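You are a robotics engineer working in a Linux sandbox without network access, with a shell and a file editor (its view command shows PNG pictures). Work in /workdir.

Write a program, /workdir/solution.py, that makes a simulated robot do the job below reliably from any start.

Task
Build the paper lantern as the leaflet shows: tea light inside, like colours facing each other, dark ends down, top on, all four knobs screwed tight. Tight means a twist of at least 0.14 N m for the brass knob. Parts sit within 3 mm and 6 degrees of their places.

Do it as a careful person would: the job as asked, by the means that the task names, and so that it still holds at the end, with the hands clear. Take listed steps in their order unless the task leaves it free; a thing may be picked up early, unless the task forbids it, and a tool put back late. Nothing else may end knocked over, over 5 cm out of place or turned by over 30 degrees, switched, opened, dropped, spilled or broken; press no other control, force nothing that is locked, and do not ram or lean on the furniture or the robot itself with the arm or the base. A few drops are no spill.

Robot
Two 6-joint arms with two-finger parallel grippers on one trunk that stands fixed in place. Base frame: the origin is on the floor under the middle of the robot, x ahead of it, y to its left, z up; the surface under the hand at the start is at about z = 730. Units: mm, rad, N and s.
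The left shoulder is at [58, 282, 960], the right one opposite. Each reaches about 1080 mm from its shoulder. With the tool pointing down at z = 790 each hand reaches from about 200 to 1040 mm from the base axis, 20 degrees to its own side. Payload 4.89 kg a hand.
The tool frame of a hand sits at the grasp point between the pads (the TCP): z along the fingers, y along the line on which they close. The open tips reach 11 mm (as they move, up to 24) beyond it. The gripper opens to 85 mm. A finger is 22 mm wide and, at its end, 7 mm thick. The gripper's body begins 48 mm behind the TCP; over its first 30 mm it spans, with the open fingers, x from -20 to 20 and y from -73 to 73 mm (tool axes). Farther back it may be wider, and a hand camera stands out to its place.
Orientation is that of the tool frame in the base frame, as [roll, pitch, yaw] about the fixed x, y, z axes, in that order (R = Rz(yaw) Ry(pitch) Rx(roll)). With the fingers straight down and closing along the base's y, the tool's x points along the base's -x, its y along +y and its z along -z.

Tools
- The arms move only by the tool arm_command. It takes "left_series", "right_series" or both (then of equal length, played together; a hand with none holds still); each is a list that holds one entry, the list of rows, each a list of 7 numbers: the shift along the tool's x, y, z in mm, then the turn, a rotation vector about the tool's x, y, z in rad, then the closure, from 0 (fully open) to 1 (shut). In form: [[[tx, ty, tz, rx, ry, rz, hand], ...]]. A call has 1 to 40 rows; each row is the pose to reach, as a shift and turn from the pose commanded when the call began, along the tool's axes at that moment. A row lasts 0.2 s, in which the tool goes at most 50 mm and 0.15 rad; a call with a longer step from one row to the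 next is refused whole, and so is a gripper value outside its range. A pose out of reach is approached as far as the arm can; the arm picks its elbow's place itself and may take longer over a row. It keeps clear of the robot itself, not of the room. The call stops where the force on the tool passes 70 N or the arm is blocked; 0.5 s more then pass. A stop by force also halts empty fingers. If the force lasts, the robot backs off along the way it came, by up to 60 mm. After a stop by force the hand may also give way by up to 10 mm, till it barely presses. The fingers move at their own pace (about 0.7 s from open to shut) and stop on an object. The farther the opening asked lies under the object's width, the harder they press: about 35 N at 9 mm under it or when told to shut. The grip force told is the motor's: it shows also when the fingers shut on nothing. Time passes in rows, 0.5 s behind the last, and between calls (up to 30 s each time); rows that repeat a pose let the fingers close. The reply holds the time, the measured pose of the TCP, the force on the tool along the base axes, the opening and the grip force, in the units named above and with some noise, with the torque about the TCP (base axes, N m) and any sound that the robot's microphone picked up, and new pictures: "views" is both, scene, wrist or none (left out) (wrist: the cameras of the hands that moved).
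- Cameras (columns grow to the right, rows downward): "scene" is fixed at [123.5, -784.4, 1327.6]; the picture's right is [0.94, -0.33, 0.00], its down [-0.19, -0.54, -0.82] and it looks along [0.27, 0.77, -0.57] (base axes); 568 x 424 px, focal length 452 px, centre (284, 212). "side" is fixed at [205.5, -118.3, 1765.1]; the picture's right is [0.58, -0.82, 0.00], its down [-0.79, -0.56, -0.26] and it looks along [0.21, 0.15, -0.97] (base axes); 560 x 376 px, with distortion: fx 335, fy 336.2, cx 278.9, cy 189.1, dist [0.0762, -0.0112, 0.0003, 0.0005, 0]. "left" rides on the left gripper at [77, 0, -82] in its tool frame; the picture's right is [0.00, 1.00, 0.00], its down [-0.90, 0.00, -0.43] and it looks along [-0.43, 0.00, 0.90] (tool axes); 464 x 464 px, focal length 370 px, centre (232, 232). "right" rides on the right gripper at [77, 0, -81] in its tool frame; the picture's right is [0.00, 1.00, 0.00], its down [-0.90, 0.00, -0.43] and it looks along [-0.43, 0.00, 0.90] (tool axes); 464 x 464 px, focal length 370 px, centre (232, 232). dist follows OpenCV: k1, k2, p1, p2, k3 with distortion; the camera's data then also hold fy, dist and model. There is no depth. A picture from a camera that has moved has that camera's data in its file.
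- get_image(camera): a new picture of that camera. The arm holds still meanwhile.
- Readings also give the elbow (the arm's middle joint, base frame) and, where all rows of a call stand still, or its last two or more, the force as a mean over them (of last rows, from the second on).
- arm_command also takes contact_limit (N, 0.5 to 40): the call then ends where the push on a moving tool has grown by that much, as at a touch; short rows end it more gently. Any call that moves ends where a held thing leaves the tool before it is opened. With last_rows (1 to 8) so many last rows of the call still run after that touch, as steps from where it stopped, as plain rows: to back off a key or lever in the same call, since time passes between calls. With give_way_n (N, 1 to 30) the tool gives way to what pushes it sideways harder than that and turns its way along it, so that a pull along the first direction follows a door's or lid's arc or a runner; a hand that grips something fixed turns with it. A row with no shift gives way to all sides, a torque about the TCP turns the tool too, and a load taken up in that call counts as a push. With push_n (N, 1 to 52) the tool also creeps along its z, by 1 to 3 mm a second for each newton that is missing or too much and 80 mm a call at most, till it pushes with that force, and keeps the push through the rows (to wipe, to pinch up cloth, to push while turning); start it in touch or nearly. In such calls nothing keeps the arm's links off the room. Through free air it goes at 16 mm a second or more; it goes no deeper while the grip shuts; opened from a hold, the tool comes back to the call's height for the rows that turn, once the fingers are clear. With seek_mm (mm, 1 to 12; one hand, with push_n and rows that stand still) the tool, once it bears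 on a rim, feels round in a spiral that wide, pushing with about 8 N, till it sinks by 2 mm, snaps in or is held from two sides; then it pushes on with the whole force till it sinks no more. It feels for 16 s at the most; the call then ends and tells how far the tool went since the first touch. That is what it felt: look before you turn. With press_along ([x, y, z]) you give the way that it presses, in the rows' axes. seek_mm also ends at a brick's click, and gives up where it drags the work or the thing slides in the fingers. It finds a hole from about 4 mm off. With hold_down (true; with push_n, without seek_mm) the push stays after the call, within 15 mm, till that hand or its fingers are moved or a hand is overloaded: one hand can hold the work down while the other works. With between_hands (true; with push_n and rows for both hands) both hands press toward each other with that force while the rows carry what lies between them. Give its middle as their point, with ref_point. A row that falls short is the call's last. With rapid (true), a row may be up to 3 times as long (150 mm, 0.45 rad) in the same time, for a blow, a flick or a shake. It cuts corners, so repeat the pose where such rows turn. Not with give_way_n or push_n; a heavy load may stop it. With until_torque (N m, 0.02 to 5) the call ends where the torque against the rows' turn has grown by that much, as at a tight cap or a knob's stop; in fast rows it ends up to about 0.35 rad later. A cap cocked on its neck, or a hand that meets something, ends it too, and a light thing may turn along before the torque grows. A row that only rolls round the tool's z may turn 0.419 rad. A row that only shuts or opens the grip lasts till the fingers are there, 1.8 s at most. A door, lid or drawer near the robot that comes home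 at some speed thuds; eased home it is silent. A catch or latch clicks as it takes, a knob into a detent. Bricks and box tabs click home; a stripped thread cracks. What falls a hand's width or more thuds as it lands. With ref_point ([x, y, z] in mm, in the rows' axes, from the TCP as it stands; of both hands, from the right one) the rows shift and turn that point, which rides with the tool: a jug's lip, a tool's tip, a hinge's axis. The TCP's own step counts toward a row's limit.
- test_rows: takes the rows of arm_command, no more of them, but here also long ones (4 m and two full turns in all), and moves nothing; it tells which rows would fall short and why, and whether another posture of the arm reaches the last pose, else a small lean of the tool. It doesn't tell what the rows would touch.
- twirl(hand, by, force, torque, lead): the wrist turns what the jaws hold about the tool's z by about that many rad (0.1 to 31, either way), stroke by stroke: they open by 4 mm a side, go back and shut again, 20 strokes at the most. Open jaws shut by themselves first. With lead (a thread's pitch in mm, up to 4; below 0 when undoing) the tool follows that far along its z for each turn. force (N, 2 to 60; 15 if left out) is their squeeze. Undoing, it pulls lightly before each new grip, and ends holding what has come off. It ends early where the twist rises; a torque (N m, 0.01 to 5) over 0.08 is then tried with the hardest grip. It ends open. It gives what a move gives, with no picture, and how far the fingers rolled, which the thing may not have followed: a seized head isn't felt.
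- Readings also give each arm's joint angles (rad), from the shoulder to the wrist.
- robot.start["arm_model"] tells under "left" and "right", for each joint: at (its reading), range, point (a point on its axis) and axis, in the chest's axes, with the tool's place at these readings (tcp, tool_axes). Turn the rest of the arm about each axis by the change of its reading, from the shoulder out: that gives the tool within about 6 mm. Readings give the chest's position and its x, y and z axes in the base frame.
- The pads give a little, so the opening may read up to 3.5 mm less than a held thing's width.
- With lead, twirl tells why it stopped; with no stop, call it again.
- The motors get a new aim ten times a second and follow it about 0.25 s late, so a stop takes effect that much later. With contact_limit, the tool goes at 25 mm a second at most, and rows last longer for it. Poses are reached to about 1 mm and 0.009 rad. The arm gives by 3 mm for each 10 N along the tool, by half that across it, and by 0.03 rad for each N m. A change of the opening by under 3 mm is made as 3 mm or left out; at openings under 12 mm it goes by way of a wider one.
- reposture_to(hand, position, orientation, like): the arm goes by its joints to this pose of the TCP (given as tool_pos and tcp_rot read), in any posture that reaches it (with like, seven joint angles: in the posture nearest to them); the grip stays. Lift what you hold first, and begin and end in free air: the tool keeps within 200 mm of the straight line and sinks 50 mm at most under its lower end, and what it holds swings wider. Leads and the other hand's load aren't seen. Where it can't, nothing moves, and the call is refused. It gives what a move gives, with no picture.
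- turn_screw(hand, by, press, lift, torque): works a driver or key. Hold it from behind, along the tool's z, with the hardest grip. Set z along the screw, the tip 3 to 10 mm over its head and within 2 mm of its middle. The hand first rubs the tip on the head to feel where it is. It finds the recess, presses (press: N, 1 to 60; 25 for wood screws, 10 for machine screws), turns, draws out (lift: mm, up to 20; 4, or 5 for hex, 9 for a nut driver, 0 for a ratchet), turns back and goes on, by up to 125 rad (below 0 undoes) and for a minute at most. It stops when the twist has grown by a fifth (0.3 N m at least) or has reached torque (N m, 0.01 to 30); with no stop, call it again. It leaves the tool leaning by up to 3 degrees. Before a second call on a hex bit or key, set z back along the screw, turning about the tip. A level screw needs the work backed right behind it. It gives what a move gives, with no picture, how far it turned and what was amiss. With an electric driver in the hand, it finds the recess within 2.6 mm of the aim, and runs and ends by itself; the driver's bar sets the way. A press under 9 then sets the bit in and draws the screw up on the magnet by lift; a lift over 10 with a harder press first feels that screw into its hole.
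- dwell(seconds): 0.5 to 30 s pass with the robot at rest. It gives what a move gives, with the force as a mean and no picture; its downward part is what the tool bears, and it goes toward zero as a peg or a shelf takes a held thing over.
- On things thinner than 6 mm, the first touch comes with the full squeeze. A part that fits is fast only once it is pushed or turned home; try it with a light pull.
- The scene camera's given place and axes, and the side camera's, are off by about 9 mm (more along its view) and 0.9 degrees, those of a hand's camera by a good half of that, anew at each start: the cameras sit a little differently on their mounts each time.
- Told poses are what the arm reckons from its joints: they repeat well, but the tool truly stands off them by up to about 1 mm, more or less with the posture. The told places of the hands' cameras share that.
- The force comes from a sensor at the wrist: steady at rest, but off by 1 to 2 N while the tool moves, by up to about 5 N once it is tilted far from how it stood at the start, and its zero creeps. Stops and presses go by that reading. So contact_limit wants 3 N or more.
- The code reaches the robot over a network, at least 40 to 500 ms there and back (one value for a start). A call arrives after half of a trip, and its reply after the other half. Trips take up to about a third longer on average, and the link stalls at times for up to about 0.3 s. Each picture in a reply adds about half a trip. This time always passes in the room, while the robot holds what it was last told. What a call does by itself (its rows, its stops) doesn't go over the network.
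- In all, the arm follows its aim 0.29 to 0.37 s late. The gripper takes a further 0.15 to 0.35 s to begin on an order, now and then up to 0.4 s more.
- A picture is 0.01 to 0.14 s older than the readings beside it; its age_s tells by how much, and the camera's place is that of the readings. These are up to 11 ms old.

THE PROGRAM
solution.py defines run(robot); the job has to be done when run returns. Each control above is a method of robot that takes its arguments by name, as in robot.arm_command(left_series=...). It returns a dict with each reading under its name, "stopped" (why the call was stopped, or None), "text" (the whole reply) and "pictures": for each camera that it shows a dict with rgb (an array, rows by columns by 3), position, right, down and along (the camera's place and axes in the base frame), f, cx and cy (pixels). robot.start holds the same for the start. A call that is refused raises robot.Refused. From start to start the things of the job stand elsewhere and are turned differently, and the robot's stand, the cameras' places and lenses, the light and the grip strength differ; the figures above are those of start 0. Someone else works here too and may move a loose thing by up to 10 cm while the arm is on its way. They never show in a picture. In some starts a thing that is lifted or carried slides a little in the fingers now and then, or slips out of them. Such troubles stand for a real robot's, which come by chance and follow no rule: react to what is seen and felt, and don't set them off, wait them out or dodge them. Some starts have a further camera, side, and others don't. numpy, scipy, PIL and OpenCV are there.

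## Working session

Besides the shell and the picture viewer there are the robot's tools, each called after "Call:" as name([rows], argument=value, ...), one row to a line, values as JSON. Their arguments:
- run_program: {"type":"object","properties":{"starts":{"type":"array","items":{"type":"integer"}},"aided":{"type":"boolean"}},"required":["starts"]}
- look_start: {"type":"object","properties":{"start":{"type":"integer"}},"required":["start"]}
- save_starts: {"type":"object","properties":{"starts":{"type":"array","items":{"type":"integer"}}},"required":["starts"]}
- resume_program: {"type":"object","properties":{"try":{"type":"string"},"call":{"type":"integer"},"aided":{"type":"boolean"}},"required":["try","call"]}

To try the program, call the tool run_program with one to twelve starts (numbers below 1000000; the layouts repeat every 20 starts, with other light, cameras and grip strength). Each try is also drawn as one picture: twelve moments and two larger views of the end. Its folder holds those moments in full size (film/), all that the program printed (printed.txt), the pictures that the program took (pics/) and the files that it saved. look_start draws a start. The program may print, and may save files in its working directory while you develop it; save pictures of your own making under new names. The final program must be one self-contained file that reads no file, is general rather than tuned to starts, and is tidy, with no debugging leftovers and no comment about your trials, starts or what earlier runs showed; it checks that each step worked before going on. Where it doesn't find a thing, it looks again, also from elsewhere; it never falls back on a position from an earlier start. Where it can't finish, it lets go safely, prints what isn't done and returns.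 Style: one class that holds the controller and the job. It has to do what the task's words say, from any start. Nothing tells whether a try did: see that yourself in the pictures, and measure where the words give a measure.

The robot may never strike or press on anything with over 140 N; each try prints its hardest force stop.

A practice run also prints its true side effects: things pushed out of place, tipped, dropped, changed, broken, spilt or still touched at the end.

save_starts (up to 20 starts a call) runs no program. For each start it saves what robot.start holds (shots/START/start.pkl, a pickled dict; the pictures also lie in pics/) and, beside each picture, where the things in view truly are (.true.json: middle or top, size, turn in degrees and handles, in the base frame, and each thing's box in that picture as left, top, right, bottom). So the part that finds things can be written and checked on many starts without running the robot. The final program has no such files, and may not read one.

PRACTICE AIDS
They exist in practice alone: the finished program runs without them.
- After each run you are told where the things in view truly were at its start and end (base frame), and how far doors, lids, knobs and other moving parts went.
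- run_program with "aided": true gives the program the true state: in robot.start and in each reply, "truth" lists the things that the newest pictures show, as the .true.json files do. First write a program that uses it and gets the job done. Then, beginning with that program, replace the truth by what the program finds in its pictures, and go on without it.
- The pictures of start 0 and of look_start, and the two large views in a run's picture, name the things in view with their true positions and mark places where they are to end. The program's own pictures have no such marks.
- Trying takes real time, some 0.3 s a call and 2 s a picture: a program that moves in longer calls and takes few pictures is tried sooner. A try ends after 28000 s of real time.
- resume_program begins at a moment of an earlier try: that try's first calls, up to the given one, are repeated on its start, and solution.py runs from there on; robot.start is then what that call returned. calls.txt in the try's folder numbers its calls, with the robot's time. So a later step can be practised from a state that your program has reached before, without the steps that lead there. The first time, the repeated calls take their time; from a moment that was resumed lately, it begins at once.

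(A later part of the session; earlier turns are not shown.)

```bash
cd /workdir && cat src/d_vision.py src/e_things.py
```

```text
# -------------------------------------------------------------------------------------- vision

# Brightness and two colour differences; colour counts more, since shadows hardly change it.
OPPONENT = np.array([[0.3, 0.5, 0.2], [1.2, -1.2, 0.0], [0.45, 0.45, -0.9]], np.float32)


def camera_pose(picture):
    frame = shift(*picture["position"])
    axes = np.column_stack([picture["right"], picture["down"], picture["along"]])
    frame[:3, :3] = Rotation.from_matrix(axes).as_matrix()
    return frame


def make_shot(picture, tool, opening, mount):
    """A hand camera's picture with its pose and the blocks of the fingers in front of it."""
    rgb = np.asarray(picture["rgb"], np.float32)
    return Record(rgb=rgb, image=cv2.GaussianBlur(rgb @ OPPONENT.T, (0, 0), 0.6), tool=tool, camera=tool @ mount,
                  f=picture["f"], centre=np.array([picture["cx"], picture["cy"]]) - 0.5,
                  screens=[(tool, finger_blocks(opening))])


def project(shot, points):
    local = apply(inverse(shot.camera), points)
    return shot.centre + shot.f * local[..., :2] / np.maximum(local[..., 2:], 1.0)


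def on_plane(shot, pixels, z):
    """Where the rays through these pixels meet the level plane at height z."""
    flat = (np.asarray(pixels, float) - shot.centre) / shot.f
    rays = np.concatenate([flat, np.ones_like(flat[..., :1])], -1) @ shot.camera[:3, :3].T
    eye = shot.camera[:3, 3]
    return eye + rays * (z - eye[2]) / np.minimum(rays[..., 2:], -1e-3)


def sample(image, pixels):
    grid = np.asarray(pixels, np.float32)
    flat = grid.reshape(-1, grid.shape[-2], 2)
    values = cv2.remap(image, flat, None, cv2.INTER_LINEAR, borderMode=cv2.BORDER_REPLICATE)
    return values.reshape(grid.shape[:-1] + image.shape[2:])


def hidden(eye, points, screens):
    """Which points have a block between them and the eye."""
    result = np.zeros(len(points), bool)
    for frame, blocks in screens:
        into = inverse(frame)
        start = apply(into, eye)
        rays = apply(into, points) - start
        reach = 1 - 0.3 / length(rays)
        rays[np.abs(rays) < 1e-9] = 1e-9
        a, b = (blocks[:, :1] + 0.1 - start) / rays, (blocks[:, 1:] - 0.1 - start) / rays
        enter, leave = np.minimum(a, b).max(2), np.maximum(a, b).min(2)
        result |= np.any((enter < leave) & (enter < reach) & (leave > 0), axis=0)
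    return result


def visible(shot, points, screens=(), border=4):
    """Which points lie in the picture with no block between them and the camera."""
    pixels = project(shot, points)
    size = np.array(shot.rgb.shape[1::-1])
    seen = np.all((pixels > border) & (pixels < size - 1 - border), axis=1)
    seen &= apply(inverse(shot.camera), points)[:, 2] > 20
    return seen & ~hidden(shot.camera[:3, 3], points, [*shot.screens, *screens])


def outline(shot, frame, hull, step=4.0):
    """Points, about step pixels apart, on the outline of a convex shape, in the shape's frame."""
    pixels = project(shot, apply(frame, hull)).astype(np.float32)
    order = cv2.convexHull(pixels, returnPoints=False).ravel()
    order = np.append(order, order[0])
    run = np.concatenate([[0], np.cumsum(length(np.diff(pixels[order], axis=0)))])
    places = np.linspace(0, run[-1], int(np.clip(run[-1] / step, 16, 120)), endpoint=False)
    side = np.clip(np.searchsorted(run, places, "right") - 1, 0, len(order) - 2)
    part = (places - run[side]) / np.maximum(run[side + 1] - run[side], 1e-6)
    a, b = hull[order[side]], hull[order[side + 1]]
    return np.hstack([a + part[:, None] * (b - a), unit(b - a)])


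def edges_in_view(shot, part, frame, screens=()):
    """The part's sharp edges and the outline of its convex pieces, where nothing hides them."""
    rims = [outline(shot, frame, hull) for hull in part.hulls]
    shapes = [project(shot, apply(frame, rim[:, :3])).astype(np.float32) for rim in rims]
    for k, (rim, shape) in enumerate(zip(rims, shapes)):
        others = shapes[:k] + shapes[k + 1:]
        rims[k] = rim[[all(cv2.pointPolygonTest(other, pixel, False) < 0 for other in others)
                       for pixel in shape.tolist()]]
    edges = np.vstack([part.edges, *rims])
    return edges[visible(shot, apply(frame, edges[:, :3]), [*solids_of(part, frame), *screens])]


def match_edges(shot, part, frame, reach, screens=()):
    """For each model edge point in view, the picture edge that lies within reach pixels of it."""
    edges = edges_in_view(shot, part, frame, screens)
    points = apply(frame, edges[:, :3])
    pixels = project(shot, points)
    along = unit(project(shot, points + 0.2 * edges[:, 3:] @ frame[:3, :3].T) - pixels)
    across = along[:, ::-1] * (1, -1)
    if not len(edges):
        return Record(points=points, pixels=pixels, across=across, weight=np.zeros(0), offset=np.zeros(0))
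    steps = np.arange(-np.ceil(reach) - 1.5, np.ceil(reach) + 1.6, 0.5)
    line = pixels[:, None] + steps[None, :, None] * across[:, None]
    profile = sum(sample(shot.image, line + k * along[:, None]) for k in (-1.2, 0, 1.2)) / 3
    slope = length(profile[:, 2:] - profile[:, :-2]) / (profile[:, :, 0].mean(1, keepdims=True) + 25)
    left, middle, right = slope[:, :-2], slope[:, 1:-1], slope[:, 2:]
    places = steps[2:-2] + 0.25 * (right - left) / np.maximum(2 * middle - left - right, 1e-6)
    strength = np.where((middle >= left) & (middle > right), middle, 0)
    best = np.argmax(np.sqrt(strength) * np.exp(-np.minimum(places / reach, 9) ** 2), axis=1)
    rows = np.arange(len(edges))
    weight = np.clip((strength[rows, best] - 0.02) / 0.04, 0, 1)
    offset = np.where(weight > 0, places[rows, best], 0)
    return Record(points=edges[:, :3], pixels=pixels + offset[:, None] * across, across=across,
                  weight=weight, offset=offset)


def misfit(shot, frame, match):
    return np.sum((project(shot, apply(frame, match.points)) - match.pixels) * match.across, axis=1)


def adjust(scene, spread, reach=6.0):
    """Fits parameters to the pictures' edges, by reweighted least squares from coarse to fine.

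    scene(values) lists (shot, part, frame, screens); spread is each value's expected size.
    Gives the values, the share of the model's edges that were met, their number and the covariance.
    """
    spread = np.asarray(spread, float)
    values = np.zeros(len(spread))
    normal = np.eye(len(spread))
    reaches = [r for r in (12.0, 8.0, 5.5, 3.5) if r <= reach * 1.1] + [2.5, 1.8, 1.5]
    for now in reaches:
        matches = [match_edges(*view[:3], now, view[3]) for view in scene(values * spread)]
        weight = np.concatenate([match.weight for match in matches])

        def errors(at):
            return np.concatenate([misfit(view[0], view[2], match)
                                   for view, match in zip(scene(at * spread), matches)])

        error = errors(values)
        slopes = np.column_stack([(errors(values + 1e-3 * way) - error) / 1e-3 for way in np.eye(len(spread))])
        step = np.zeros(len(spread))
        for width in (now, now / 2, now / 3, now / 4):
            trust = weight / (1 + ((error + slopes @ step) / width) ** 2) ** 2
            normal = slopes.T @ (slopes * trust[:, None]) + np.eye(len(spread))
            step = -np.linalg.solve(normal, slopes.T @ (trust * error) + values)
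        values += step
    met = np.sum(weight * (np.abs(errors(values)) < 0.9))
    return Record(values=values * spread, support=met / max(len(weight), 1), count=met,
                  sigma=np.sqrt(np.diag(np.linalg.inv(normal))) * spread)


def fit(shots, part, frame, spread, reach=6.0, screens=(), pivot=0.0):
    """Refines a part's pose. spread says how far it may be off along its own axes, and about them
    at the height pivot."""
    spread = np.asarray(spread, float)
    free = np.flatnonzero(spread)

    def moved(values):
        change = np.zeros(6)
        change[free] = values
        return frame @ shift(z=pivot) @ pose(change[:3], change[3:]) @ shift(z=-pivot)

    result = adjust(lambda values: [(shot, part, moved(values), screens) for shot in shots], spread[free], reach)
    result.frame = moved(result.values)
    return result


def level_grid(middle, half, cell, z):
    """Points of a square level grid, as rows (y) by columns (x) by 3."""
    steps = np.arange(-round(half / cell), round(half / cell) + 1) * cell
    x, y = np.meshgrid(middle[0] + steps, middle[1] + steps)
    return np.stack([x, y, np.full_like(x, z)], -1)


def edge_field(shot, grid):
    """Edge strength (0 to 1) and doubled direction, as complex numbers, of the picture laid on a grid."""
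    pixels = project(shot, grid)
    image = cv2.GaussianBlur(sample(shot.image, pixels), (0, 0), 0.6)
    scale = 8 * (cv2.blur(image[..., 0], (7, 7)) + 25)[..., None]
    slope = cv2.Sobel(image, cv2.CV_32F, 1, 0) / scale + 1j * cv2.Sobel(image, cv2.CV_32F, 0, 1) / scale
    field = (slope ** 2).sum(-1)
    field /= np.abs(field) + 0.035 ** 2
    field *= np.all((pixels > 2) & (pixels < np.array(shot.rgb.shape[1::-1]) - 3), axis=-1)
    return field.astype(np.complex64)


def search(shot, part, z, middle, radius, yaw=0.0, swing=np.pi, count=4):
    """The likeliest level poses of a part at height z, within radius of middle and swing of yaw."""
    size = length(part.marks[:, :2]).max()
    cell = max(length(shot.camera[:3, 3] - (*middle[:2], z + part.marks[:, 2].max())) / shot.f, size / 70, 0.5)
    heights = np.round(part.marks[:, 2] / 2) * 2
    levels = np.unique(heights)
    grid = level_grid(middle, radius + size + 3 * cell, cell, z)
    shape = (fft.next_fast_len(len(grid)),) * 2
    spectra = [fft.fft2(edge_field(shot, grid + (0, 0, level)), shape) for level in levels]
    swing = min(swing, part.period / 2)
    turns = max(1, int(np.ceil(swing * size / cell)))
    best, best_yaw = np.full(grid.shape[:2], -1.0), np.zeros(grid.shape[:2])
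    for angle in yaw + (2 * np.arange(turns) + 1 - turns) * swing / turns:
        turn = spin(z=angle)
        cells = np.round(apply(turn, part.marks[:, :3])[:, :2] / cell).astype(int)
        ways = apply(turn, part.marks[:, 3:])
        normals = -(ways[:, 0] + 1j * ways[:, 1]) ** 2
        total = 0
        for level, spectrum in zip(levels, spectra):
            on = heights == level
            stamp = np.zeros(shape, np.complex64)
            np.add.at(stamp, (cells[on, 1], cells[on, 0]), normals[on])
            total = total + spectrum * fft.fft2(stamp).conj()
        score = fft.ifft2(total).real[:len(grid), :len(grid)] / len(cells)
        best_yaw[score > best] = angle
        best = np.maximum(best, score)
    best[length(grid[..., :2] - middle[:2]) > radius] = -1
    found = []
    while len(found) < count and best.max() > 0.12:
        at = np.unravel_index(best.argmax(), best.shape)
        found.append(Record(frame=upright(*grid[at], best_yaw[at]), score=best[at]))
        best[length(grid - grid[at]) < max(3 * cell, size / 12)] = -1
    return found


def find(shot, part, z, middle, radius, yaw=0.0, swing=np.pi, screens=(), count=4):
    """Searches for a part that stands level at height z and fits it; the best candidates first."""
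    fits = [fit([shot], part, hit.frame, [3, 3, 0.3, 0, 0, 0.05 * (part.period > 0)], 3.5, screens)
            for hit in search(shot, part, z, middle, radius, yaw, swing, count)]
    return sorted(fits, key=lambda result: -result.count)


def find_base(shot, middle, radius, yaw=0.0, swing=np.pi):
    """The base as a camera that isn't calibrated yet sees it: at another height, and tilted."""
    spread = [3, 3, 6, 0.015, 0.015, 0.05]
    fits = [fit([shot], BASE, hit.frame, spread, 5.5)
            for rise in (-12, 0, 12) for hit in search(shot, BASE, TABLE_HEIGHT + rise, middle, radius, yaw, swing, 2)]
    best = max(fits, key=lambda result: result.count, default=None)
    best = best and fit([shot], BASE, best.frame, spread, 3.5)
    return best.frame if best and best.support > 0.7 and best.count > 150 else None


def recast(shot, mount_fix):
    return Record(**{**vars(shot), "camera": shot.camera @ mount_fix})


def solve_mount(shots, frames):
    """The camera's true place on its mount, from the base's apparent poses in several shots.
    Gives the correction to the camera's pose, the base's pose and each shot's support."""
    relative = [inverse(shot.camera) @ frame for shot, frame in zip(shots, frames)]
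    start = upright(*np.median([frame[:3, 3] for frame in frames], axis=0), yaw_of(frames[0]))

    def unpack(values):
        return pose(values[:3], values[3:6]), start @ upright(*values[6:])

    def errors(values):
        fix, base = unpack(values)
        gaps = [inverse(base) @ shot.camera @ fix @ seen for shot, seen in zip(shots, relative)]
        return np.concatenate([*(np.append(gap[:3, 3], 150 * turn_of(gap)) for gap in gaps),
                               values[:3] / 20, values[3:6] * 20])

    rough = least_squares(errors, np.zeros(10), loss="soft_l1", f_scale=0.5).x

    def scene(values):
        fix, base = unpack(rough + values)
        return [(recast(shot, fix), BASE, base, ()) for shot in shots]

    fix, base = unpack(rough + adjust(scene, [3, 3, 3, 0.01, 0.01, 0.01, 3, 3, 3, 0.01], 3.5).values)
    return fix, base, [support(recast(shot, fix), BASE, base) for shot in shots]


def support(shot, part, frame, screens=()):
    """The share of a part's edges in view that the picture shows where they should be."""
    match = match_edges(shot, part, frame, 1.5, screens)
    return np.sum(match.weight * (np.abs(match.offset) < 1.0)) / max(len(match.weight), 1)



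# ------------------------------------------------------------------------- recognising the parts

def brass_spots(shot, z):
    """Where, at height z, the picture shows patches of brass with the size and shape of a knob."""
    rgb = cv2.GaussianBlur(shot.rgb, (0, 0), 0.8)
    grey = rgb[np.ptp(rgb, axis=2) < 0.25 * rgb.max(axis=2)]
    red, green, blue = np.moveaxis(rgb / unit(np.median(grey, axis=0)), 2, 0)
    light = red + green + blue + 20
    yellow = (np.minimum(red, green) - blue) / light
    rows, columns = np.indices(light.shape)
    _, _, stats, seeds = cv2.connectedComponentsWithStats((yellow > 0.16).astype(np.uint8))
    spots = []
    for seed, area in zip(seeds[1:], stats[1:, cv2.CC_STAT_AREA]):
        size = KNOB.width * shot.f / apply(inverse(shot.camera), on_plane(shot, seed, z))[2]
        if not 0.08 < area / size ** 2 < 1.6:
            continue
        away = np.hypot(columns - seed[0], rows - seed[1]) / size
        ring = (away > 0.9) & (away < 1.3)
        metal = (yellow > np.median(yellow[ring]) / 2 + 0.1) | (light > 1.45 * np.median(light[ring]))
        metal = cv2.morphologyEx((metal & (away < 1.1)).astype(np.uint8), cv2.MORPH_CLOSE, np.ones((3, 3)))
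        contours = cv2.findContours(metal, cv2.RETR_EXTERNAL, cv2.CHAIN_APPROX_SIMPLE)[0]
        if contours:
            middle, sides, _ = cv2.minAreaRect(max(contours, key=lambda c: cv2.pointPolygonTest(c, seed, True)))
            spot = on_plane(shot, middle, z)
            if min(sides) > 0.6 * size and max(sides) < 1.6 * size and all(length(spot - s) > 8 for s in spots):
                spots.append(spot)
    return spots


def crossing(shots, points):
    """The point that is nearest to the rays from each shot's camera through its point."""
    eyes = [shot.camera[:3, 3] for shot in shots]
    across = [np.eye(3) - np.outer(way, way) for way in unit(np.subtract(points, eyes))]
    pull = 1e-3 * np.eye(3)
    return np.linalg.solve(sum(across) + pull, sum(a @ eye for a, eye in zip(across, eyes)) + pull @ points[0])


def flute_score(shot, frame):
    """How well the grain of a picture runs along the flutes of a knob in this pose."""
    outward, _, ways, points = np.moveaxis((frame @ KNOB.flutes)[:, :3], 2, 0)
    facing = np.sum(outward * unit(shot.camera[:3, 3] - points), axis=1)
    pixels = project(shot, points)
    along = unit(project(shot, points + 0.2 * ways) - pixels)
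    over, down = ((sample(shot.image, pixels + way) - sample(shot.image, pixels - way))[:, 0] ** 2
                  for way in (along[:, ::-1] * (1, -1), along))
    faint = (0.025 * (sample(shot.image, pixels)[:, 0] + 25)) ** 2
    return np.sum((facing > 0.4) * facing * (over - down) / (over + down + faint)) / (0.25 * len(points))


def bore_score(shot, frame):
    """Whether a dark bore shows in the foot of a knob in this pose, and none in its head."""
    patch, score = level_grid((0, 0), 3, 1, 0).reshape(-1, 3), 0.0
    for end, sign in ((frame, 1), (turned_over(KNOB, frame), -1)):
        if end[:3, 2] @ unit(shot.camera[:3, 3] - end[:3, 3]) < -0.25:
            shades = sample(shot.image, project(shot, apply(end, patch)))[:, 0]
            score += sign * (0.6 - shades.min() / np.percentile(shades, 75))
    return score


def knob_pose(shots, middle, screens):
    """The pose of the knob that several close pictures show near middle, on whichever face it rests."""
    def likeness(frame, *scores):
        return np.mean([sum(score(shot, frame) for score in scores) for shot in shots])

    spots = [min(brass_spots(shot, middle[2]), key=lambda spot: length(spot - middle), default=None) for shot in shots]
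    seen = [(shot, spot) for shot, spot in zip(shots, spots) if spot is not None and length(spot - middle) < 20]
    if len(seen) > 1:
        middle = crossing(*zip(*seen))
    frames = [shift(*middle) @ spin(y=tilt) @ shift(z=-KNOB.waist) for tilt in (0, np.pi)]
    for tilt in KNOB.resting_tilts:
        turned = [shift(*middle) @ spin(z=k * np.pi / 24) @ spin(y=tilt) @ shift(z=-KNOB.waist) for k in range(48)]
        turned.sort(key=lambda frame: -likeness(frame, flute_score))
        frames += [turned[0], next(frame for frame in turned if frame[:2, 2] @ turned[0][:2, 2] < 0)]
    fits = [settle(shots, KNOB, frame, screens) for frame in frames]
    return max(fits, key=lambda result: result.support + likeness(result.frame, flute_score, bore_score)).frame


def colour_at(shot, points, screens=()):
    """The median colour of those of the points that are in view."""
    seen = points[visible(shot, points, screens)]
    return np.median(sample(shot.rgb, project(shot, seen)), axis=0) if len(seen) else np.full(3, np.nan)


def panel_tint(shot, frame, screens):
    """How much greener than blue a panel's face is: more for orange than for pink."""
    side = 1.3 * np.sign(apply(inverse(frame), shot.camera[:3, 3])[1])
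    face = [(x, side, z) for x in range(-36, 37, 6) for z in range(50, 99, 6)]
    red, green, blue = colour_at(shot, apply(frame, face), screens)
    return (green - blue) / red


def panel_corner(shot, frame):
    """The pixel at which the bright head of a held panel ends, on the camera's side."""
    places = np.arange(-60, -30, 0.1)
    line = project(shot, apply(frame, [[(x, y, PANEL_HEIGHT) for x in places] for y in (-0.4, 0, 0.4)]))
    light = cv2.GaussianBlur(sample(shot.image, line)[..., 0].mean(0)[None], (0, 0), 2)[0]
    return line[1, 5 + np.argmax(light[10:] - light[:-10])]


def along_ray(shot, part, frame, rise):
    """The pose that is higher by rise, and in which the part's head stays in its place in the picture."""
    ray = apply(frame, (0, 0, part.height)) - shot.camera[:3, 3]
    return shift(*(ray * rise / ray[2])) @ frame


def settle(shots, part, frame, screens=()):
    """Fits a loose part that stands or lies about as in frame."""
    if part is KNOB and not stands(frame):
        return fit(shots, part, frame, [1, 1, 1, 0.06, 0.04, 0], 3.5, screens, part.waist)
    if not stands(frame):
        return fit(shots, part, frame, [2, 2, 2, 0.04, 0.04, 0.1 * (part.period > 0)], 5.5, screens, part.height / 2)
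    if part.name == PANEL.name:
        rack = [(frame, np.array([block(55, 20, 0, RACK_HEIGHT - BOARD_HEIGHT)]))]
        return fit(shots, part, frame, [2, 2, 0.1, 0.02, 0, 0.03], 5.5, [*rack, *screens], part.height)
    return fit(shots, part, frame, [3, 3, 1, 0, 0, 0.05 * (part.period > 0)], 8, screens)


def examine(shots, part, frame, screens=()):
    """A loose part's pose from several pictures, given how it looked in the first one."""
    rises = (0, BOARD_HEIGHT, -BOARD_HEIGHT) if stands(frame) and part is not PANEL else (0,)
    fits = [settle(shots, part, along_ray(shots[0], part, frame, rise), screens) for rise in rises]
    return max(fits, key=lambda result: result.support + 0.1 * (result is fits[0]))
```

```bash
cd /workdir && sed -n 1,360p src/f_ctl.py
```

```text
# -------------------------------------------------------------------------------------- the job

class Trouble(Exception):
    """Something didn't work out; it may be tried again."""


class LanternBuilder:
    """The controller of both arms, and the job. One hand works at a time; the other one is parked."""

    PARKED = {"left": hand_down(480, 450, 1080), "right": hand_down(480, -450, 1080)}
    OUTLOOKS = [(x, y) for x in (420, 620) for y in (0, -220, 220, -420, 420)]
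    HOVER = 45.0
    SLIDE = 22.0
    MAX_YAW = 2.4
    TRIES = 8
    TIGHT = 0.2

    def __init__(self, robot):
        self.robot = robot
        self.reply = robot.start
        self.arms = {hand: Record(hand=hand, aim=self.tool(hand), closure=0.0, table=TABLE_HEIGHT,
                                  mount=inverse(self.tool(hand)) @ camera_pose(robot.start["pictures"][hand]))
                     for hand in HANDS}
        self.arm = self.arms["right"]
        self.held = None
        self.lost = None
        self.lantern = upright(500, 0, TABLE_HEIGHT)
        self.built = [(BASE, shift())]
        self.things = []
        self.slot_colours = {}

    # ---------------------------------------------------------------------------------- moving

    def tool(self, hand=None):
        hand = hand or self.arm.hand
        frame = shift(*self.reply[hand + "_tool_pos"])
        frame[:3, :3] = Rotation.from_euler("xyz", self.reply[hand + "_tcp_rot"]).as_matrix()
        return frame

    def opening(self):
        return self.reply[self.arm.hand + "_grip_width"]

    def series(self, frames):
        changes = [inverse(self.arm.aim) @ frame for frame in frames]
        rows = [[*map(float, change[:3, 3]), *map(float, turn_of(change)), self.arm.closure] for change in changes]
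        return {self.arm.hand + "_series": [rows]}

    def drive(self, *goals, step=45.0, rest=0, **options):
        """Moves the tool in straight lines through the goals. Tells whether it got to the last one."""
        frames = []
        for start, goal in zip([self.arm.aim, *goals], goals):
            change = inverse(start) @ goal
            count = int(np.ceil(max(length(change[:3, 3]) / step, length(turn_of(change)) / 0.14, 1)))
            frames += [start @ pose(change[:3, 3] * share, turn_of(change) * share)
                       for share in np.arange(1, count + 1) / count]
        frames += frames[-1:] * rest
        for first in range(0, len(frames), 40):
            chunk = frames[first:first + 40]
            self.reply = self.robot.arm_command(**self.series(chunk), **options)
            stopped = self.reply["stopped"] or ""
            arrived = not stopped and "out of reach" not in self.reply["text"]
            # The commanded pose isn't told; in free air the measured one scatters around it.
            share = 1.0 if not arrived else 0.0 if options else 0.25
            miss = inverse(chunk[-1]) @ self.tool()
            self.arm.aim = chunk[-1] @ pose(share * miss[:3, 3], share * turn_of(miss))
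            if self.held and ("left the tool" in stopped or self.opening() < self.held.part.width / 2):
                part, self.lost, self.held = self.held.part, self.tool()[:3, 3], None
                raise Trouble(f"the {part.name} slipped out of the fingers")
            if not arrived:
                return False
        return True

    def feel(self, goal, limit, step=1.0):
        """Moves gently and stops at a touch. Tells whether the way was free."""
        return self.drive(goal, step=step, contact_limit=limit)

    def grip(self, opening):
        self.arm.closure = float(np.clip(1 - opening / FULL_OPENING, 0, 1))
        self.drive(self.arm.aim, rest=2)

    def load(self, tool):
        return solids_of(self.held.part, tool @ self.held.frame) if self.held else []

    def scenery(self, but=None):
        """The solids of the lantern and of the loose things."""
        things = [thing for thing in self.things if thing is not but]
        return [*self.lantern_solids(), *(solid for thing in things for solid in solids_of(thing.part, thing.frame))]

    def lantern_solids(self, frame=None):
        return solids_of(assembly(self.built), self.lantern if frame is None else frame)

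    def crossing_height(self, start, goal):
        """The TCP height at which the hand and its load get across between two poses, however they turn."""
        hand = np.vstack([skin([(tool, hand_blocks(self.opening())), *self.load(tool)], 60) - tool[:3, 3]
                          for tool in (start, goal)])
        points = np.vstack([skin(self.scenery(), 30), (*start[:2, 3], self.arm.table + HANDLE_HEIGHT)])
        way, offsets = (goal - start)[:2, 3], points[:, :2] - start[:2, 3]
        away = length(offsets - np.outer(np.clip(offsets @ way / (way @ way + 1e-6), 0, 1), way))
        below = away[:, None] < length(hand[:, :2]) + 30
        return np.max(points[:, 2:] - hand[:, 2], where=below, initial=0) + self.SLIDE

    def route(self, goal):
        """Up, across and down."""
        start = self.arm.aim
        height = max(self.crossing_height(start, goal), start[2, 3], goal[2, 3])
        up, over = at_height(start, height), at_height(goal, height)
        return [up, halfway(up, over), over, goal]

    def can_reach(self, goal):
        return "every row is in reach" in self.robot.test_rows(**self.series(self.route(goal)))["text"]

    def travel(self, goal):
        if not self.drive(*self.route(goal), rest=2):
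            raise Trouble("the arm was stopped on its way")

    def park(self):
        self.travel(self.PARKED[self.arm.hand])

    def use(self, hand):
        if hand != self.arm.hand:
            self.park()
            self.arm = self.arms[hand]
            self.lantern = at_height(self.lantern, self.arm.table)

    # ---------------------------------------------------------------------------------- seeing

    def shoot(self):
        picture = self.robot.get_image(camera=self.arm.hand)["pictures"][self.arm.hand]
        return make_shot(picture, self.tool(), self.opening(), self.arm.mount)

    def look(self, target, height, yaw=0.0, lean=CAMERA_LEAN):
        """A picture of target with the camera this high over the table, and with the lean nearest to
        the given one that the arm reaches."""
        for change in (0, -0.2, 0.2, -0.45, 0.4, -0.7):
            distance = (self.arm.table + height - target[2]) / np.cos(lean + change - CAMERA_LEAN)
            tool = viewpoint(target, distance, yaw, lean + change)
            if self.can_reach(tool):
                self.travel(tool)
                return self.shoot()
        raise Trouble("the camera doesn't reach the place")

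    def look_around(self, target, distance, count, but=None):
        """Pictures of target from sides as different as there is room for, from about this far."""
        self.arm.closure = 0.0
        points, screens = self.obstacles(target), self.scenery(but)
        options = []
        for more in (1, 1.3, 1.7, 2.2):
            for lean in (0, 0.45, -0.3, 0.8):
                for yaw in np.arange(-3, 4) * 0.7:
                    tool = viewpoint(target, distance * more, yaw, lean)
                    eye = apply(tool, CAMERA_PLACE)
                    cost = more + 0.4 * abs(lean) + 0.03 * abs(yaw) + 2 * hidden(eye, target[None], screens)[0]
                    options.append(Record(tool=tool, way=unit(eye - target), cost=cost))
        shots, ways = [], []
        while options and len(shots) < count:
            option = min(options, key=lambda o: o.cost - 1.5 * min([0.7, *(length(o.way - way) for way in ways)]))
            options.remove(option)
            if clearance(option.tool, FULL_OPENING, points) > 12 and self.can_reach(option.tool):
                self.travel(option.tool)
                shots.append(self.shoot())
                ways.append(option.way)
        if len(shots) < 2:
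            raise Trouble("the camera doesn't reach the place")
        return shots

    def survey(self, near):
        """Pictures of the table from high up: above near first, then all over."""
        if not self.held:
            self.arm.closure = 0.0
        places = sorted(self.OUTLOOKS, key=lambda place: length(np.subtract(place, near[:2])))
        for x, y in [near[:2], *places]:
            if y * self.own_side() > -250:
                with suppress(Trouble):
                    yield self.look((x, y, self.arm.table), 465)

    def own_side(self):
        return 1 if self.arm.hand == "left" else -1

    def beside_lantern(self):
        return self.lantern[:3, 3] + (0, 225 * self.own_side(), 0)

    def scan(self, shot, part, z, **options):
        """The fits of a level part anywhere in a picture, the best first."""
        middle = on_plane(shot, shot.centre, z)
        return find(shot, part, z, middle, 0.65 * length(middle - shot.camera[:3, 3]), **options)

    def calibrate(self):
        """Finds the base, and from several views of it the camera's true mount and the table's height."""
        for shot in self.survey(self.lantern[:3, 3]):
            rough = find_base(shot, on_plane(shot, shot.centre, TABLE_HEIGHT), 280)
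            if rough is not None:
                break
        else:
            raise Trouble("the base wasn't found")
        self.lantern, shots, frames = at_height(rough, TABLE_HEIGHT), [], []
        for yaw, lean, y, height in ((0, CAMERA_LEAN, 0, 340), (1.5, 0, 0, 312), (0, 0, 70, 312),
                                     (0, -0.3, 0, 275), (0, 0, -70, 312), (-1.5, 0, 0, 312)):
            shots.append(self.look(self.lantern[:3, 3] + (0, y, 50), height, yaw, lean))
            frames.append(find_base(shots[-1], rough[:3, 3], 35, yaw_of(rough), 0.08))
            if frames[-1] is None:
                raise Trouble("the base was lost from view")
        mount_fix, base, supports = solve_mount(shots, frames)
        if min(supports) < 0.65:
            raise Trouble("the views of the base disagree")
        self.arm.mount, self.arm.table, self.lantern = self.arm.mount @ mount_fix, base[2, 3], base

    def sight_lantern(self, shot):
        """Refines the lantern's pose. Tells whether it is about where it was."""
        screens = self.load(shot.tool)
        whole = fit([shot], assembly(self.built), self.lantern, [3, 3, 0, 0, 0, 0.03], 8, screens)
        if whole.support < 0.5:
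            return False
        screens += self.lantern_solids(whole.frame)[1:]
        self.lantern = fit([shot], BASE, whole.frame, [0.5, 0.5, 0, 0, 0, 0.006], 2.5, screens).frame
        return True

    def find_lantern(self):
        for shot in self.survey(self.lantern[:3, 3]):
            fits = self.scan(shot, assembly(self.built), self.arm.table, yaw=yaw_of(self.lantern),
                             screens=self.load(shot.tool))
            if fits and fits[0].support > 0.55:
                self.lantern = upright(*fits[0].frame[:2, 3], self.arm.table, yaw_of(fits[0].frame))
                return
        raise Trouble("the lantern wasn't found")

    def spot_rack(self, shot):
        """The rack's pose if the picture shows it."""
        before = self.known(RACK)
        fits = self.scan(shot, FULL_RACK, self.arm.table, yaw=yaw_of(before[0].frame) if before else -np.pi / 2)
        if not fits or fits[0].support < (0.35 if before else 0.6):
            return None
        self.things = [thing for thing in self.things if thing.part is not RACK] + [loose(RACK, fits[0].frame)]
        return fits[0].frame

    def read_rack(self):
        """Finds the rack and tells its panels' colours apart, in a view that shows their like faces."""
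        rack = next((rack for rack in map(self.spot_rack, self.survey(self.beside_lantern())) if rack is not None), None)
        if rack is None:
            raise Trouble("the panel rack wasn't found")
        shot = self.look(rack[:3, 3] + (0, 0, 80), 340, wrap(yaw_of(rack) + np.pi / 2, np.pi), -0.05)
        rack = self.spot_rack(shot)
        if rack is None:
            raise Trouble("the panel rack was lost from view")
        tints = np.array([panel_tint(shot, rack @ slot, solids_of(FULL_RACK, rack)) for slot in RACK_SLOTS])
        if not np.diff(np.sort(tints))[1] > 0.03 or np.isnan(tints).any():
            raise Trouble("the panels' colours aren't clear")
        self.slot_colours = dict(enumerate(np.where(tints > np.median(tints), "orange", "pink")))
        self.note(shot, PANEL)

    def spot(self, shot, part):
        """The loose parts of one kind that a picture shows standing, or any knobs."""
        table = self.arm.table
        if part is KNOB:
            frames = [shift(*middle) @ shift(z=-KNOB.waist) for middle in brass_spots(shot, table + KNOB.waist)]
        elif part is PANEL:
            rack = self.spot_rack(shot)
            panels = [] if rack is None else [loose(PANEL, rack @ RACK_SLOTS[slot], colour)
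                                              for slot, colour in self.slot_colours.items()]
            return [panel for panel in panels if settle([shot], head_of(PANEL), panel.frame).support > 0.6]
        else:
            fits = self.scan(shot, part, table + BOARD_HEIGHT * (part in (LIGHT, POST)), count=4 + 12 * (part is POST))
            frames = [result.frame for result in fits if result.support > 0.6 and result.count > 0.4 * len(part.marks)]
        things = []
        for frame in frames:
            if part is not HOLDER:
                frame = along_ray(shot, part, frame, self.ground(frame[:3, 3]) - frame[2, 3])
            if self.in_view(shot, part, frame) and all(length((frame - t.frame)[:3, 3]) > 15 for t in things):
                things.append(loose(part, frame))
        return things

    def ground(self, point):
        """The height of the table at a point, or of the holder's board."""
        on_board = any(gap(thing.frame, HOLDER.solids[0][1], [(*point[:2], self.arm.table)]) < 2
                       for thing in self.known(HOLDER))
        return self.arm.table + BOARD_HEIGHT * on_board

    def in_view(self, shot, part, frame):
        """Whether a place is in the picture, beside the lantern and not hidden by it."""
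        tall = BASE_HEIGHT if len(self.built) < 3 else WALL_HEIGHT + 30
        return visible(shot, middle_of(part, frame)[None], [(self.lantern, np.array([block(68, 68, -5, tall)]))], 15)[0]

    def note(self, shot, part):
        """Brings the list of loose things up to date for one kind of part; gives those that were seen."""
        seen = self.spot(shot, part)
        self.things = seen + [thing for thing in self.things if thing.part is not part or not (
            self.in_view(shot, part, thing.frame) or any(length((thing.frame - s.frame)[:3, 3]) < 15 for s in seen))]
        return seen

    def note_top(self):
        if not any(self.note(shot, TOP) for shot in self.survey(self.lantern[:3, 3] + (170, 0, 0))):
            raise Trouble("the top wasn't found")

    def take_stock(self):
        """Notes the holder and what stands on it and around it."""
        for shot in self.survey(self.beside_lantern()):
            for part in (HOLDER, LIGHT, POST, KNOB):
                self.note(shot, part)
            holders, posts = self.known(HOLDER), self.known(POST)
            if holders and posts:
                if apply(inverse(holders[0].frame), posts[0].frame[:3, 3])[1] < 0:
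                    holders[0].frame = holders[0].frame @ spin(z=np.pi)
                return
        raise Trouble("the holder with the posts wasn't found")

    def known(self, part, colour=None):
        things = [thing for thing in self.things if thing.part is part and thing.colour == colour]
        return sorted(things, key=lambda thing: length((thing.frame - self.lantern)[:2, 3]))

    def locate(self, step):
        """A step's part and close pictures of it; it is sought all over if it isn't where it was."""
        survey = self.survey(self.arm.aim[:3, 3])
        for _ in range(20):
            things = self.known(step.part, step.colour)
            if not things:
                shot = next(survey, None)
                if shot is None:
                    break
                self.note(shot, step.part)
                continue
            head = apply(things[0].frame, (0, 0, step.part.height))
            self.things.remove(things[0])
            try:
                shot = self.look(head, max(head[2] - self.arm.table + 255, 325))
            except Trouble:
                continue
            for thing in self.note(shot, step.part):
                if thing.colour == step.colour and length(thing.frame[:2, 3] - head[:2]) < 25:
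                    return thing, [shot]
        raise Trouble(f"no {step.part.name} was found")

    def sight_load(self, shot):
        """Measures how the part sits in the fingers, and how far it has slid down in them."""
        part, frame = self.held.part, shot.tool @ self.held.frame
        if part is PANEL:
            frame = fit([shot], part, frame, [0, 0.3, 0, 0.002, 0, 0.002], 2.5, pivot=part.waist).frame
            eye = apply(inverse(frame), shot.camera[:3, 3])
            ray = apply(inverse(frame), on_plane(shot, panel_corner(shot, frame), frame[2, 3] + PANEL_HEIGHT)) - eye
            slide = PANEL_HEIGHT - (eye + ray * (-44 - eye[0]) / ray[0])[2]
            frame = frame @ shift(z=-slide * (slide > 2))
        else:
            spread = [0.7, 0.4, 2, 0.005, 0.01 * (part is not LIGHT), 0.005 * (part.period > 0)]
            fits = [fit([shot], part, shift(z=-slide) @ frame, spread, 5.5, pivot=part.waist)
                    for slide in np.arange(0, part.height / 4 + 10, 2.5)]
            frame = max(fits, key=lambda result: result.support + 0.05 * (result is fits[0])).frame
        self.held.frame = inverse(shot.tool) @ frame

    # --------------------------------------------------------------------------------- picking

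    def obstacles(self, place, but=None):
        """Points on all that the hand has to keep clear of near a place. The room beyond the parts isn't known."""
        far = max(self.lantern[0, 3] + 150, place[0]) + 45
        beyond = [(far + 0.35 * z, y, self.arm.table + z) for y in range(-600, 601, 20) for z in range(0, 280, 20)]
        points = np.vstack([skin([*self.scenery(but), (shift(), STAND)], 6), beyond])
        return points[(points[:, 2] > self.ground(place) + 3) & (length(points[:, :2] - place[:2]) < 350)]

    def grasps(self, thing):
        """The ways to take a part, the cheapest first. A knob may also be taken anyhow, like a ball."""
        part, frames = thing.part, [(thing.frame, False)]
```

```bash
cd /workdir && sed -n 360,700p src/f_ctl.py
```

```text
        part, frames = thing.part, [(thing.frame, False)]
        if part is POST:
            frames.append((turned_over(part, thing.frame), False))
        if part is KNOB:
            frames.append((shift(*middle_of(part, thing.frame)) @ shift(z=-part.waist), True))
        lowest = skin(solids_of(part, thing.frame), 200)[:, 2].min() - 3 * (part is KNOB and not stands(thing.frame))
        leans = [0] if part in (PANEL, TOP) else np.arange(-11, 12) * np.pi / 12
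        grasps = []
        for (frame, anyhow), roll, lean in product(frames, np.arange(24) * np.pi / 12, leans):
            askew = abs(wrap(roll, part.period)) if part.period else 0
            tool = frame @ spin(z=roll) @ shift(z=part.waist) @ spin(y=np.pi + lean)
            if askew > (0.55 if part is POST and not stands(frame) else 0.01):
                continue
            if tool[2, 2] > -0.62 or abs(hand_yaw(tool)) > self.MAX_YAW:
                continue
            bite = bite_room(tool, part.width, tool[2, 3] - max(lowest, self.ground(tool[:3, 3])))
            detours = 2 if anyhow or abs(lean) > 0.9 else int(lean != 0)
            cost = 3 * detours + lean ** 2 / 4 + 3 * (1 + tool[2, 2]) + abs(tool[2, 1]) + askew + 0.13 * abs(hand_yaw(tool))
            if bite > 0.5:
                grasps.append(Record(frame=frame @ spin(z=roll), tool=tool, lean=lean, bite=bite, cost=cost,
                                     direct=not detours, rest=None))
        return sorted(grasps, key=lambda grasp: grasp.cost)

    def find_rest(self, part, grasp):
        """Where a part that is taken this way can be put on the holder's board: standing, or else lying."""
        holder = self.known(HOLDER)[0].frame
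        tilt = 0 if abs(grasp.lean) < 0.9 else -np.sign(grasp.lean) * np.pi / 2
        under = part.width / 2 if tilt else part.waist
        hand = spin(y=tilt) @ spin(y=np.pi + grasp.lean)
        bite = min(grasp.bite, bite_room(hand, part.width, under))
        if abs(grasp.lean + tilt) > 0.9 or bite < 0.5:
            return None
        back, points = setback(part, bite), self.obstacles(holder[:3, 3], self.target)
        rests = []
        for x, yaw in product((0, -40, 40), np.arange(-2, 3) * np.pi / 4):
            place = upright(*apply(holder, (x, 0, BOARD_HEIGHT + under)), yaw)
            room = min(clearance(place @ hand @ back, part.width + 18, points),
                       gap(place @ spin(y=tilt) @ shift(z=-part.waist), part.solids[0][1], points) - 10)
            rests.append((2 * abs(yaw) + abs(x) / 40 - room, room, place @ hand @ back))
        for _, room, rest in sorted(rests, key=lambda entry: entry[0])[:5]:
            if room > 3 and self.can_reach(rest):
                return Record(tool=rest, bite=bite)
        return None

    def plan_grasp(self, thing):
        """The best way to take a part: along its axis, or with a stop on the holder's board. None if there is none."""
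        part, self.target = thing.part, thing
        points = self.obstacles(middle_of(part, thing.frame), thing)
        grasps = self.grasps(thing)
        for first in range(0, len(grasps), 25):
            batch = grasps[first:first + 25]
            for grasp in batch:
                grasp.room = clearance(grasp.tool @ setback(part, grasp.bite), part.width + 18, points)
            for grasp in sorted(batch, key=lambda grasp: grasp.cost - grasp.room / 15):
                if grasp.room < 0.5 or not self.can_reach(grasp.tool @ setback(part, grasp.bite)):
                    continue
                rest = None if grasp.direct else self.find_rest(part, grasp)
                if grasp.direct or rest:
                    grasp.tool = grasp.tool @ setback(part, (rest or grasp).bite)
                    grasp.rest = rest and rest.tool
                    return grasp
        return None

    def close_in(self, thing, shots):
        """Measures a part, hovers over it and measures it again. Gives the way to take it, if there is one."""
        part, screens = thing.part, self.scenery(thing)
        if part is KNOB:
            shots = self.look_around(middle_of(part, thing.frame), 150, 3, thing)
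            thing.frame = knob_pose(shots, middle_of(part, thing.frame), screens)
        grasp = self.plan_grasp(thing)
        if grasp:
            self.arm.closure = 1 - (part.width + 18) / FULL_OPENING
            self.travel(grasp.tool @ shift(z=-self.HOVER))
            shot = self.shoot()
            seen = examine([*shots, shot], part, thing.frame, screens)
            if seen.support < 0.4 or support(shot, part, seen.frame, screens) < 0.3:
                self.things.remove(thing)
                raise Trouble(f"the {part.name} is no longer where it was")
            change, thing.frame = seen.frame @ inverse(thing.frame), seen.frame
            grasp.tool, grasp.frame = change @ grasp.tool, change @ grasp.frame
        return grasp

    def take_hold(self, part, frame, tool):
        """Comes in along the fingers and closes them on a part, which they centre and square up."""
        self.drive(tool @ shift(z=-self.HOVER + 5), step=15)
        self.feel(tool @ shift(z=2), 5, step=4)
        if length((self.tool() - tool)[:3, 3]) > 5:
            raise Trouble(f"the fingers met something on the way to the {part.name}")
        self.drive(self.arm.aim @ shift(z=-2))
        self.grip(0)
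        if not -min(3.5, part.width / 2) < self.opening() - part.width < 3.5:
            raise Trouble(f"the fingers didn't close on the {part.name}")
        frame = inverse(self.tool()) @ frame
        x, _, z = apply(frame, (0, 0, part.waist))
        slant = np.arctan2(frame[0, 2], frame[2, 2])
        self.held = Record(part=part, frame=shift(x, 0, z) @ spin(y=slant) @ shift(z=-part.waist), origin=tool)

    def pick(self, thing, grasp):
        self.things.remove(thing)
        self.lost = thing.frame[:3, 3]
        self.take_hold(thing.part, grasp.frame, grasp.tool)
        self.lost = None
        for limit in (8, 15):
            if self.feel(grasp.tool @ shift(z=-36), limit, step=5):
                return
        self.release()
        self.lost = thing.frame[:3, 3]
        raise Trouble(f"the {thing.part.name} is stuck")

    def release(self):
        width, self.held = self.opening(), None
        self.grip(width + 12)
        self.drive(self.arm.aim @ shift(z=-self.HOVER), step=10, rest=2)

    def set_down(self, tool):
        self.travel(shift(z=self.SLIDE) @ tool)
        self.feel(shift(z=-5) @ tool, 3)
        thing = loose(self.held.part, self.tool() @ self.held.frame)
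        self.release()
        return thing

    def fetch(self, step):
        """Takes a step's part along its axis; one that can't be taken so is first put where it can."""
        for _ in range(5):
            thing, shots = self.locate(step)
            grasp = self.close_in(thing, shots)
            if grasp is None:
                raise Trouble(f"there is no way to take the {step.part.name}")
            self.pick(thing, grasp)
            if grasp.direct:
                if step.part is KNOB:
                    self.travel(hand_down(*self.known(HOLDER)[0].frame[:2, 3], self.arm.aim[2, 3]))
                return
            self.things.append(self.set_down(grasp.rest))
        raise Trouble(f"the {step.part.name} couldn't be stood up")

    # --------------------------------------------------------------------------------- mounting

    def tool_for(self, frame):
        return frame @ inverse(self.held.frame)

    def height_over(self, seat):
        return (self.tool() @ self.held.frame)[2, 3] - seat[2, 3]

    def seat_of(self, step):
        """A step's seat, turned among its like turns so that the camera is near the robot's side."""
        seat = self.lantern @ step.seat
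        return seat @ spin(z=wrap(yaw_of(seat) + 0.3, step.part.period or np.pi / 2) - 0.3 - yaw_of(seat))

    def line_up(self, step):
        """Brings the part over its seat and measures both. Gives the picture."""
        for _ in range(3):
            seat = self.seat_of(step)
            outward = -np.sign(apply(inverse(seat), self.lantern[:3, 3])[1])
            self.travel(self.tool_for(seat @ shift(*np.multiply(step.part.peek, (1, outward, 1)))))
            shot = self.shoot()
            self.sight_load(shot)
            if self.sight_lantern(shot):
                return shot
            self.find_lantern()
        raise Trouble("the seat isn't in view")

    def lower(self, frame, depth, limit):
        """Lowers the part to depth below a pose or to a touch, which comes early if it has slid in the
        fingers. Gives its height over the pose."""
        above = self.tool_for(shift(z=self.SLIDE) @ frame)
        self.drive(above, step=15, rest=1)
        error = above @ inverse(self.tool())
        if length((apply(error, frame[:3, 3]) - frame[:3, 3])[:2]) > 0.7:
            self.drive(shift(z=3) @ error @ self.arm.aim, error @ self.arm.aim, step=1.5, rest=1, contact_limit=3)
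        self.feel(shift(z=-self.SLIDE - depth) @ self.arm.aim, limit)
        return self.height_over(frame)

    def enter_rods(self, step, radius):
        """Lowers a part onto the tips of its rods, feeling around within radius. Gives the seat if it went on."""
        for x, y in [(0, 0), *circle(radius, 0, count=6)[:6 * (radius > 0), :2]]:
            seat = self.seat_of(step) @ shift(x, y)
            if self.lower(at_height(seat, self.arm.table + ROD_HEIGHT), 8, 5) < -3:
                return seat
            self.drive(shift(z=8) @ self.arm.aim, step=3)
        return None

    def groove_mouth(self, step, shot):
        """The middle between the heads of the two grooves that take a panel, each post as it really stands."""
        seat, grooves = self.seat_of(step), []
        for x in (50, -50):
            post = seat @ shift(x, 0, SOCKET_FLOOR - BASE_HEIGHT)
            screens = [solid for solid in self.lantern_solids() if length((solid[0] - post)[:3, 3]) > 5]
            post = fit([shot], POST, post, [0.7, 0.7, 0.5, 0.003, 0.003, 0.05], 3.5, screens + self.load(shot.tool)).frame
            grooves.append(apply(post, (-np.sign(x) * 7.4, 0, POST_HEIGHT)))
        across = grooves[0] - grooves[1]
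        return upright(*np.mean(grooves, axis=0)[:2], self.arm.table + WALL_HEIGHT, np.arctan2(across[1], across[0]))

    def enter_grooves(self, step, shot):
        """Lowers a panel into its grooves, one corner first, so that each corner can be felt in by itself."""
        mouth, best, lowest = self.groove_mouth(step, shot), np.zeros(2), np.inf

        def panel(offsets, z):
            return mouth @ upright(0, offsets.mean(), z, (offsets[0] - offsets[1]) / 88)

        for nudge in [np.zeros(2), *(size * corner for size in (0.6, -0.6, 1.2, -1.2) for corner in np.eye(2))]:
            height = self.lower(panel(best + nudge, 0) @ spin(y=0.045), 6, 3)
            if height < -4.5:
                offsets = apply(inverse(mouth) @ self.tool() @ self.held.frame, [(44, 0, 0), (-44, 0, 0)])[:, 1]
                self.feel(self.tool_for(panel(offsets, -10)), 5)
                return panel(offsets, BASE_HEIGHT - WALL_HEIGHT)
            if height < lowest - 2:
                best, lowest = best + nudge, height
            self.drive(shift(z=11) @ self.arm.aim, step=3)
        return None

    def slide_home(self, seat):
        """Slides the held part down until it bears on something, and lets go."""
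        for limit in (5, 7):
            if self.height_over(seat) > self.SLIDE + 2:
                self.feel(self.tool_for(shift(z=self.SLIDE) @ seat), limit, step=4)
        for limit in (4, 7):
            if self.height_over(seat) > 2.5:
                self.feel(at_height(self.arm.aim, self.tool_for(seat)[2, 3] - 5), limit)
        self.release()

    def screw_tight(self):
        """Turns a knob until the twist rises, and once more to see that it stays. If it has slid in the
        fingers, they take it deeper after the first turn."""
        slid, self.held = self.held.frame[2, 3] - KNOB.grip, None
        for turn in (6.5, *[31] * 8):
            self.reply = self.robot.twirl(hand=self.arm.hand, by=turn, lead=THREAD_PITCH, torque=self.TIGHT)
            self.arm.aim = self.tool()
            if "rose to the torque" in (self.reply["stopped"] or "") and abs(self.reply["fingers rolled"]) < 1:
                return self.release()
            if slid > 1.5:
                self.feel(self.arm.aim @ shift(z=slid), 4)
                slid = 0
        raise Trouble("the knob doesn't come tight")

    def enter(self, step):
        """Brings the held part to where it only has to go straight down. Gives its seat."""
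        for radius in (0, 1.2, 2.2):
            shot = self.line_up(step)
            if step.part is LIGHT:
                seat = self.seat_of(step)
                self.lower(seat, -8, 4)
            else:
                seat = self.enter_grooves(step, shot) if step.part is PANEL else self.enter_rods(step, radius)
            if seat is not None:
                return seat
        raise Trouble(f"the {step.part.name} doesn't go in")

    def sight_seat(self, step):
        """How high the step's part stands over its seat; None if it isn't there."""
        part, seat = step.part, self.seat_of(step)
        head, yaw = apply(seat, (0, 0, part.height)), yaw_of(seat)
        self.arm.closure = 0.0
        height = max(head[2] - self.arm.table, ROD_HEIGHT) + 140
        shots = [self.look(head, height, turn, 0) for turn in (yaw, yaw - np.sign(yaw) * 1.3)]
        self.sight_lantern(shots[0])
        spread, best = [0.6, 0.6, 2, 0, 0, 0.1 * (part.period > 0)], None
        for rise in np.arange(0, min(part.height, 60), 4):
            result = fit(shots, head_of(part), shift(z=rise) @ self.seat_of(step), spread, 3.5, self.lantern_solids())
            if not best or result.support > best.support + 0.05:
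                best = result
            if best.support > 0.75:
                break
        return best.frame[2, 3] - seat[2, 3] if best.support > 0.55 else None

    def resume(self, step, height):
        """Takes hold of a part that stands high over its seat."""
        frame = shift(z=height) @ self.seat_of(step)
        tool = frame @ shift(z=step.part.grip) @ spin(y=np.pi)
        self.arm.closure = 1 - (step.part.width + 18) / FULL_OPENING
        self.travel(tool @ shift(z=-self.HOVER))
        self.take_hold(step.part, frame, tool)

    # ---------------------------------------------------------------------------------- the job

    def back_off(self):
        """Lifts the hand straight out of the work; an empty hand opens first."""
        height = self.crossing_height(self.arm.aim, self.arm.aim)
        if self.arm.aim[2, 3] < height:
            if not self.held:
                self.grip(min(self.opening() + 12, FULL_OPENING))
            self.drive(at_height(self.arm.aim, height), step=6)

    def persist(self, action, *arguments):
        for remaining in reversed(range(self.TRIES)):
            try:
                return action(*arguments)
            except Trouble as trouble:
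                print(f"{trouble}; {'trying again' if remaining else 'giving up'}")
                with suppress(Trouble):
                    self.back_off()
                if not remaining:
                    raise

    def carry_out(self, step):
        """One try at a step. A part that an earlier try left over its seat is taken up there."""
        height = self.sight_seat(step) if step.begun and not self.held else None
        step.begun = True
        if height is None:
            if not self.held:
                self.fetch(step)
            seat = self.enter(step)
        elif height > 2.5 or step.part is KNOB:
            self.resume(step, height)
            seat = self.seat_of(step)
        if self.held:
            self.screw_tight() if step.part is KNOB else self.slide_home(seat)
            height = self.sight_seat(step)
        if height is None or height > 2.5:
            self.lost = self.seat_of(step)[:3, 3]
            raise Trouble(f"the {step.part.name} isn't down on its seat")
        self.lost = None
        self.built.append((step.part, step.seat))

    def build(self):
        steps = leaflet()
        try:
            self.use("left")
            for action in (self.calibrate, self.read_rack, self.note_top):
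                self.persist(action)
            self.use("right")
            for action in (self.calibrate, self.take_stock):
                self.persist(action)
            while steps:
                self.use(steps[0].hand)
                self.persist(self.carry_out, steps[0])
                steps.pop(0)
            print("The lantern is built.")
        except Trouble:
            print("Not done:", ", ".join(step.part.name for step in steps))
            if self.held:
                with suppress(Trouble):
                    self.set_down(self.held.origin)
        with suppress(Trouble):
            self.park()


def run(robot):
    LanternBuilder(robot).build()
```

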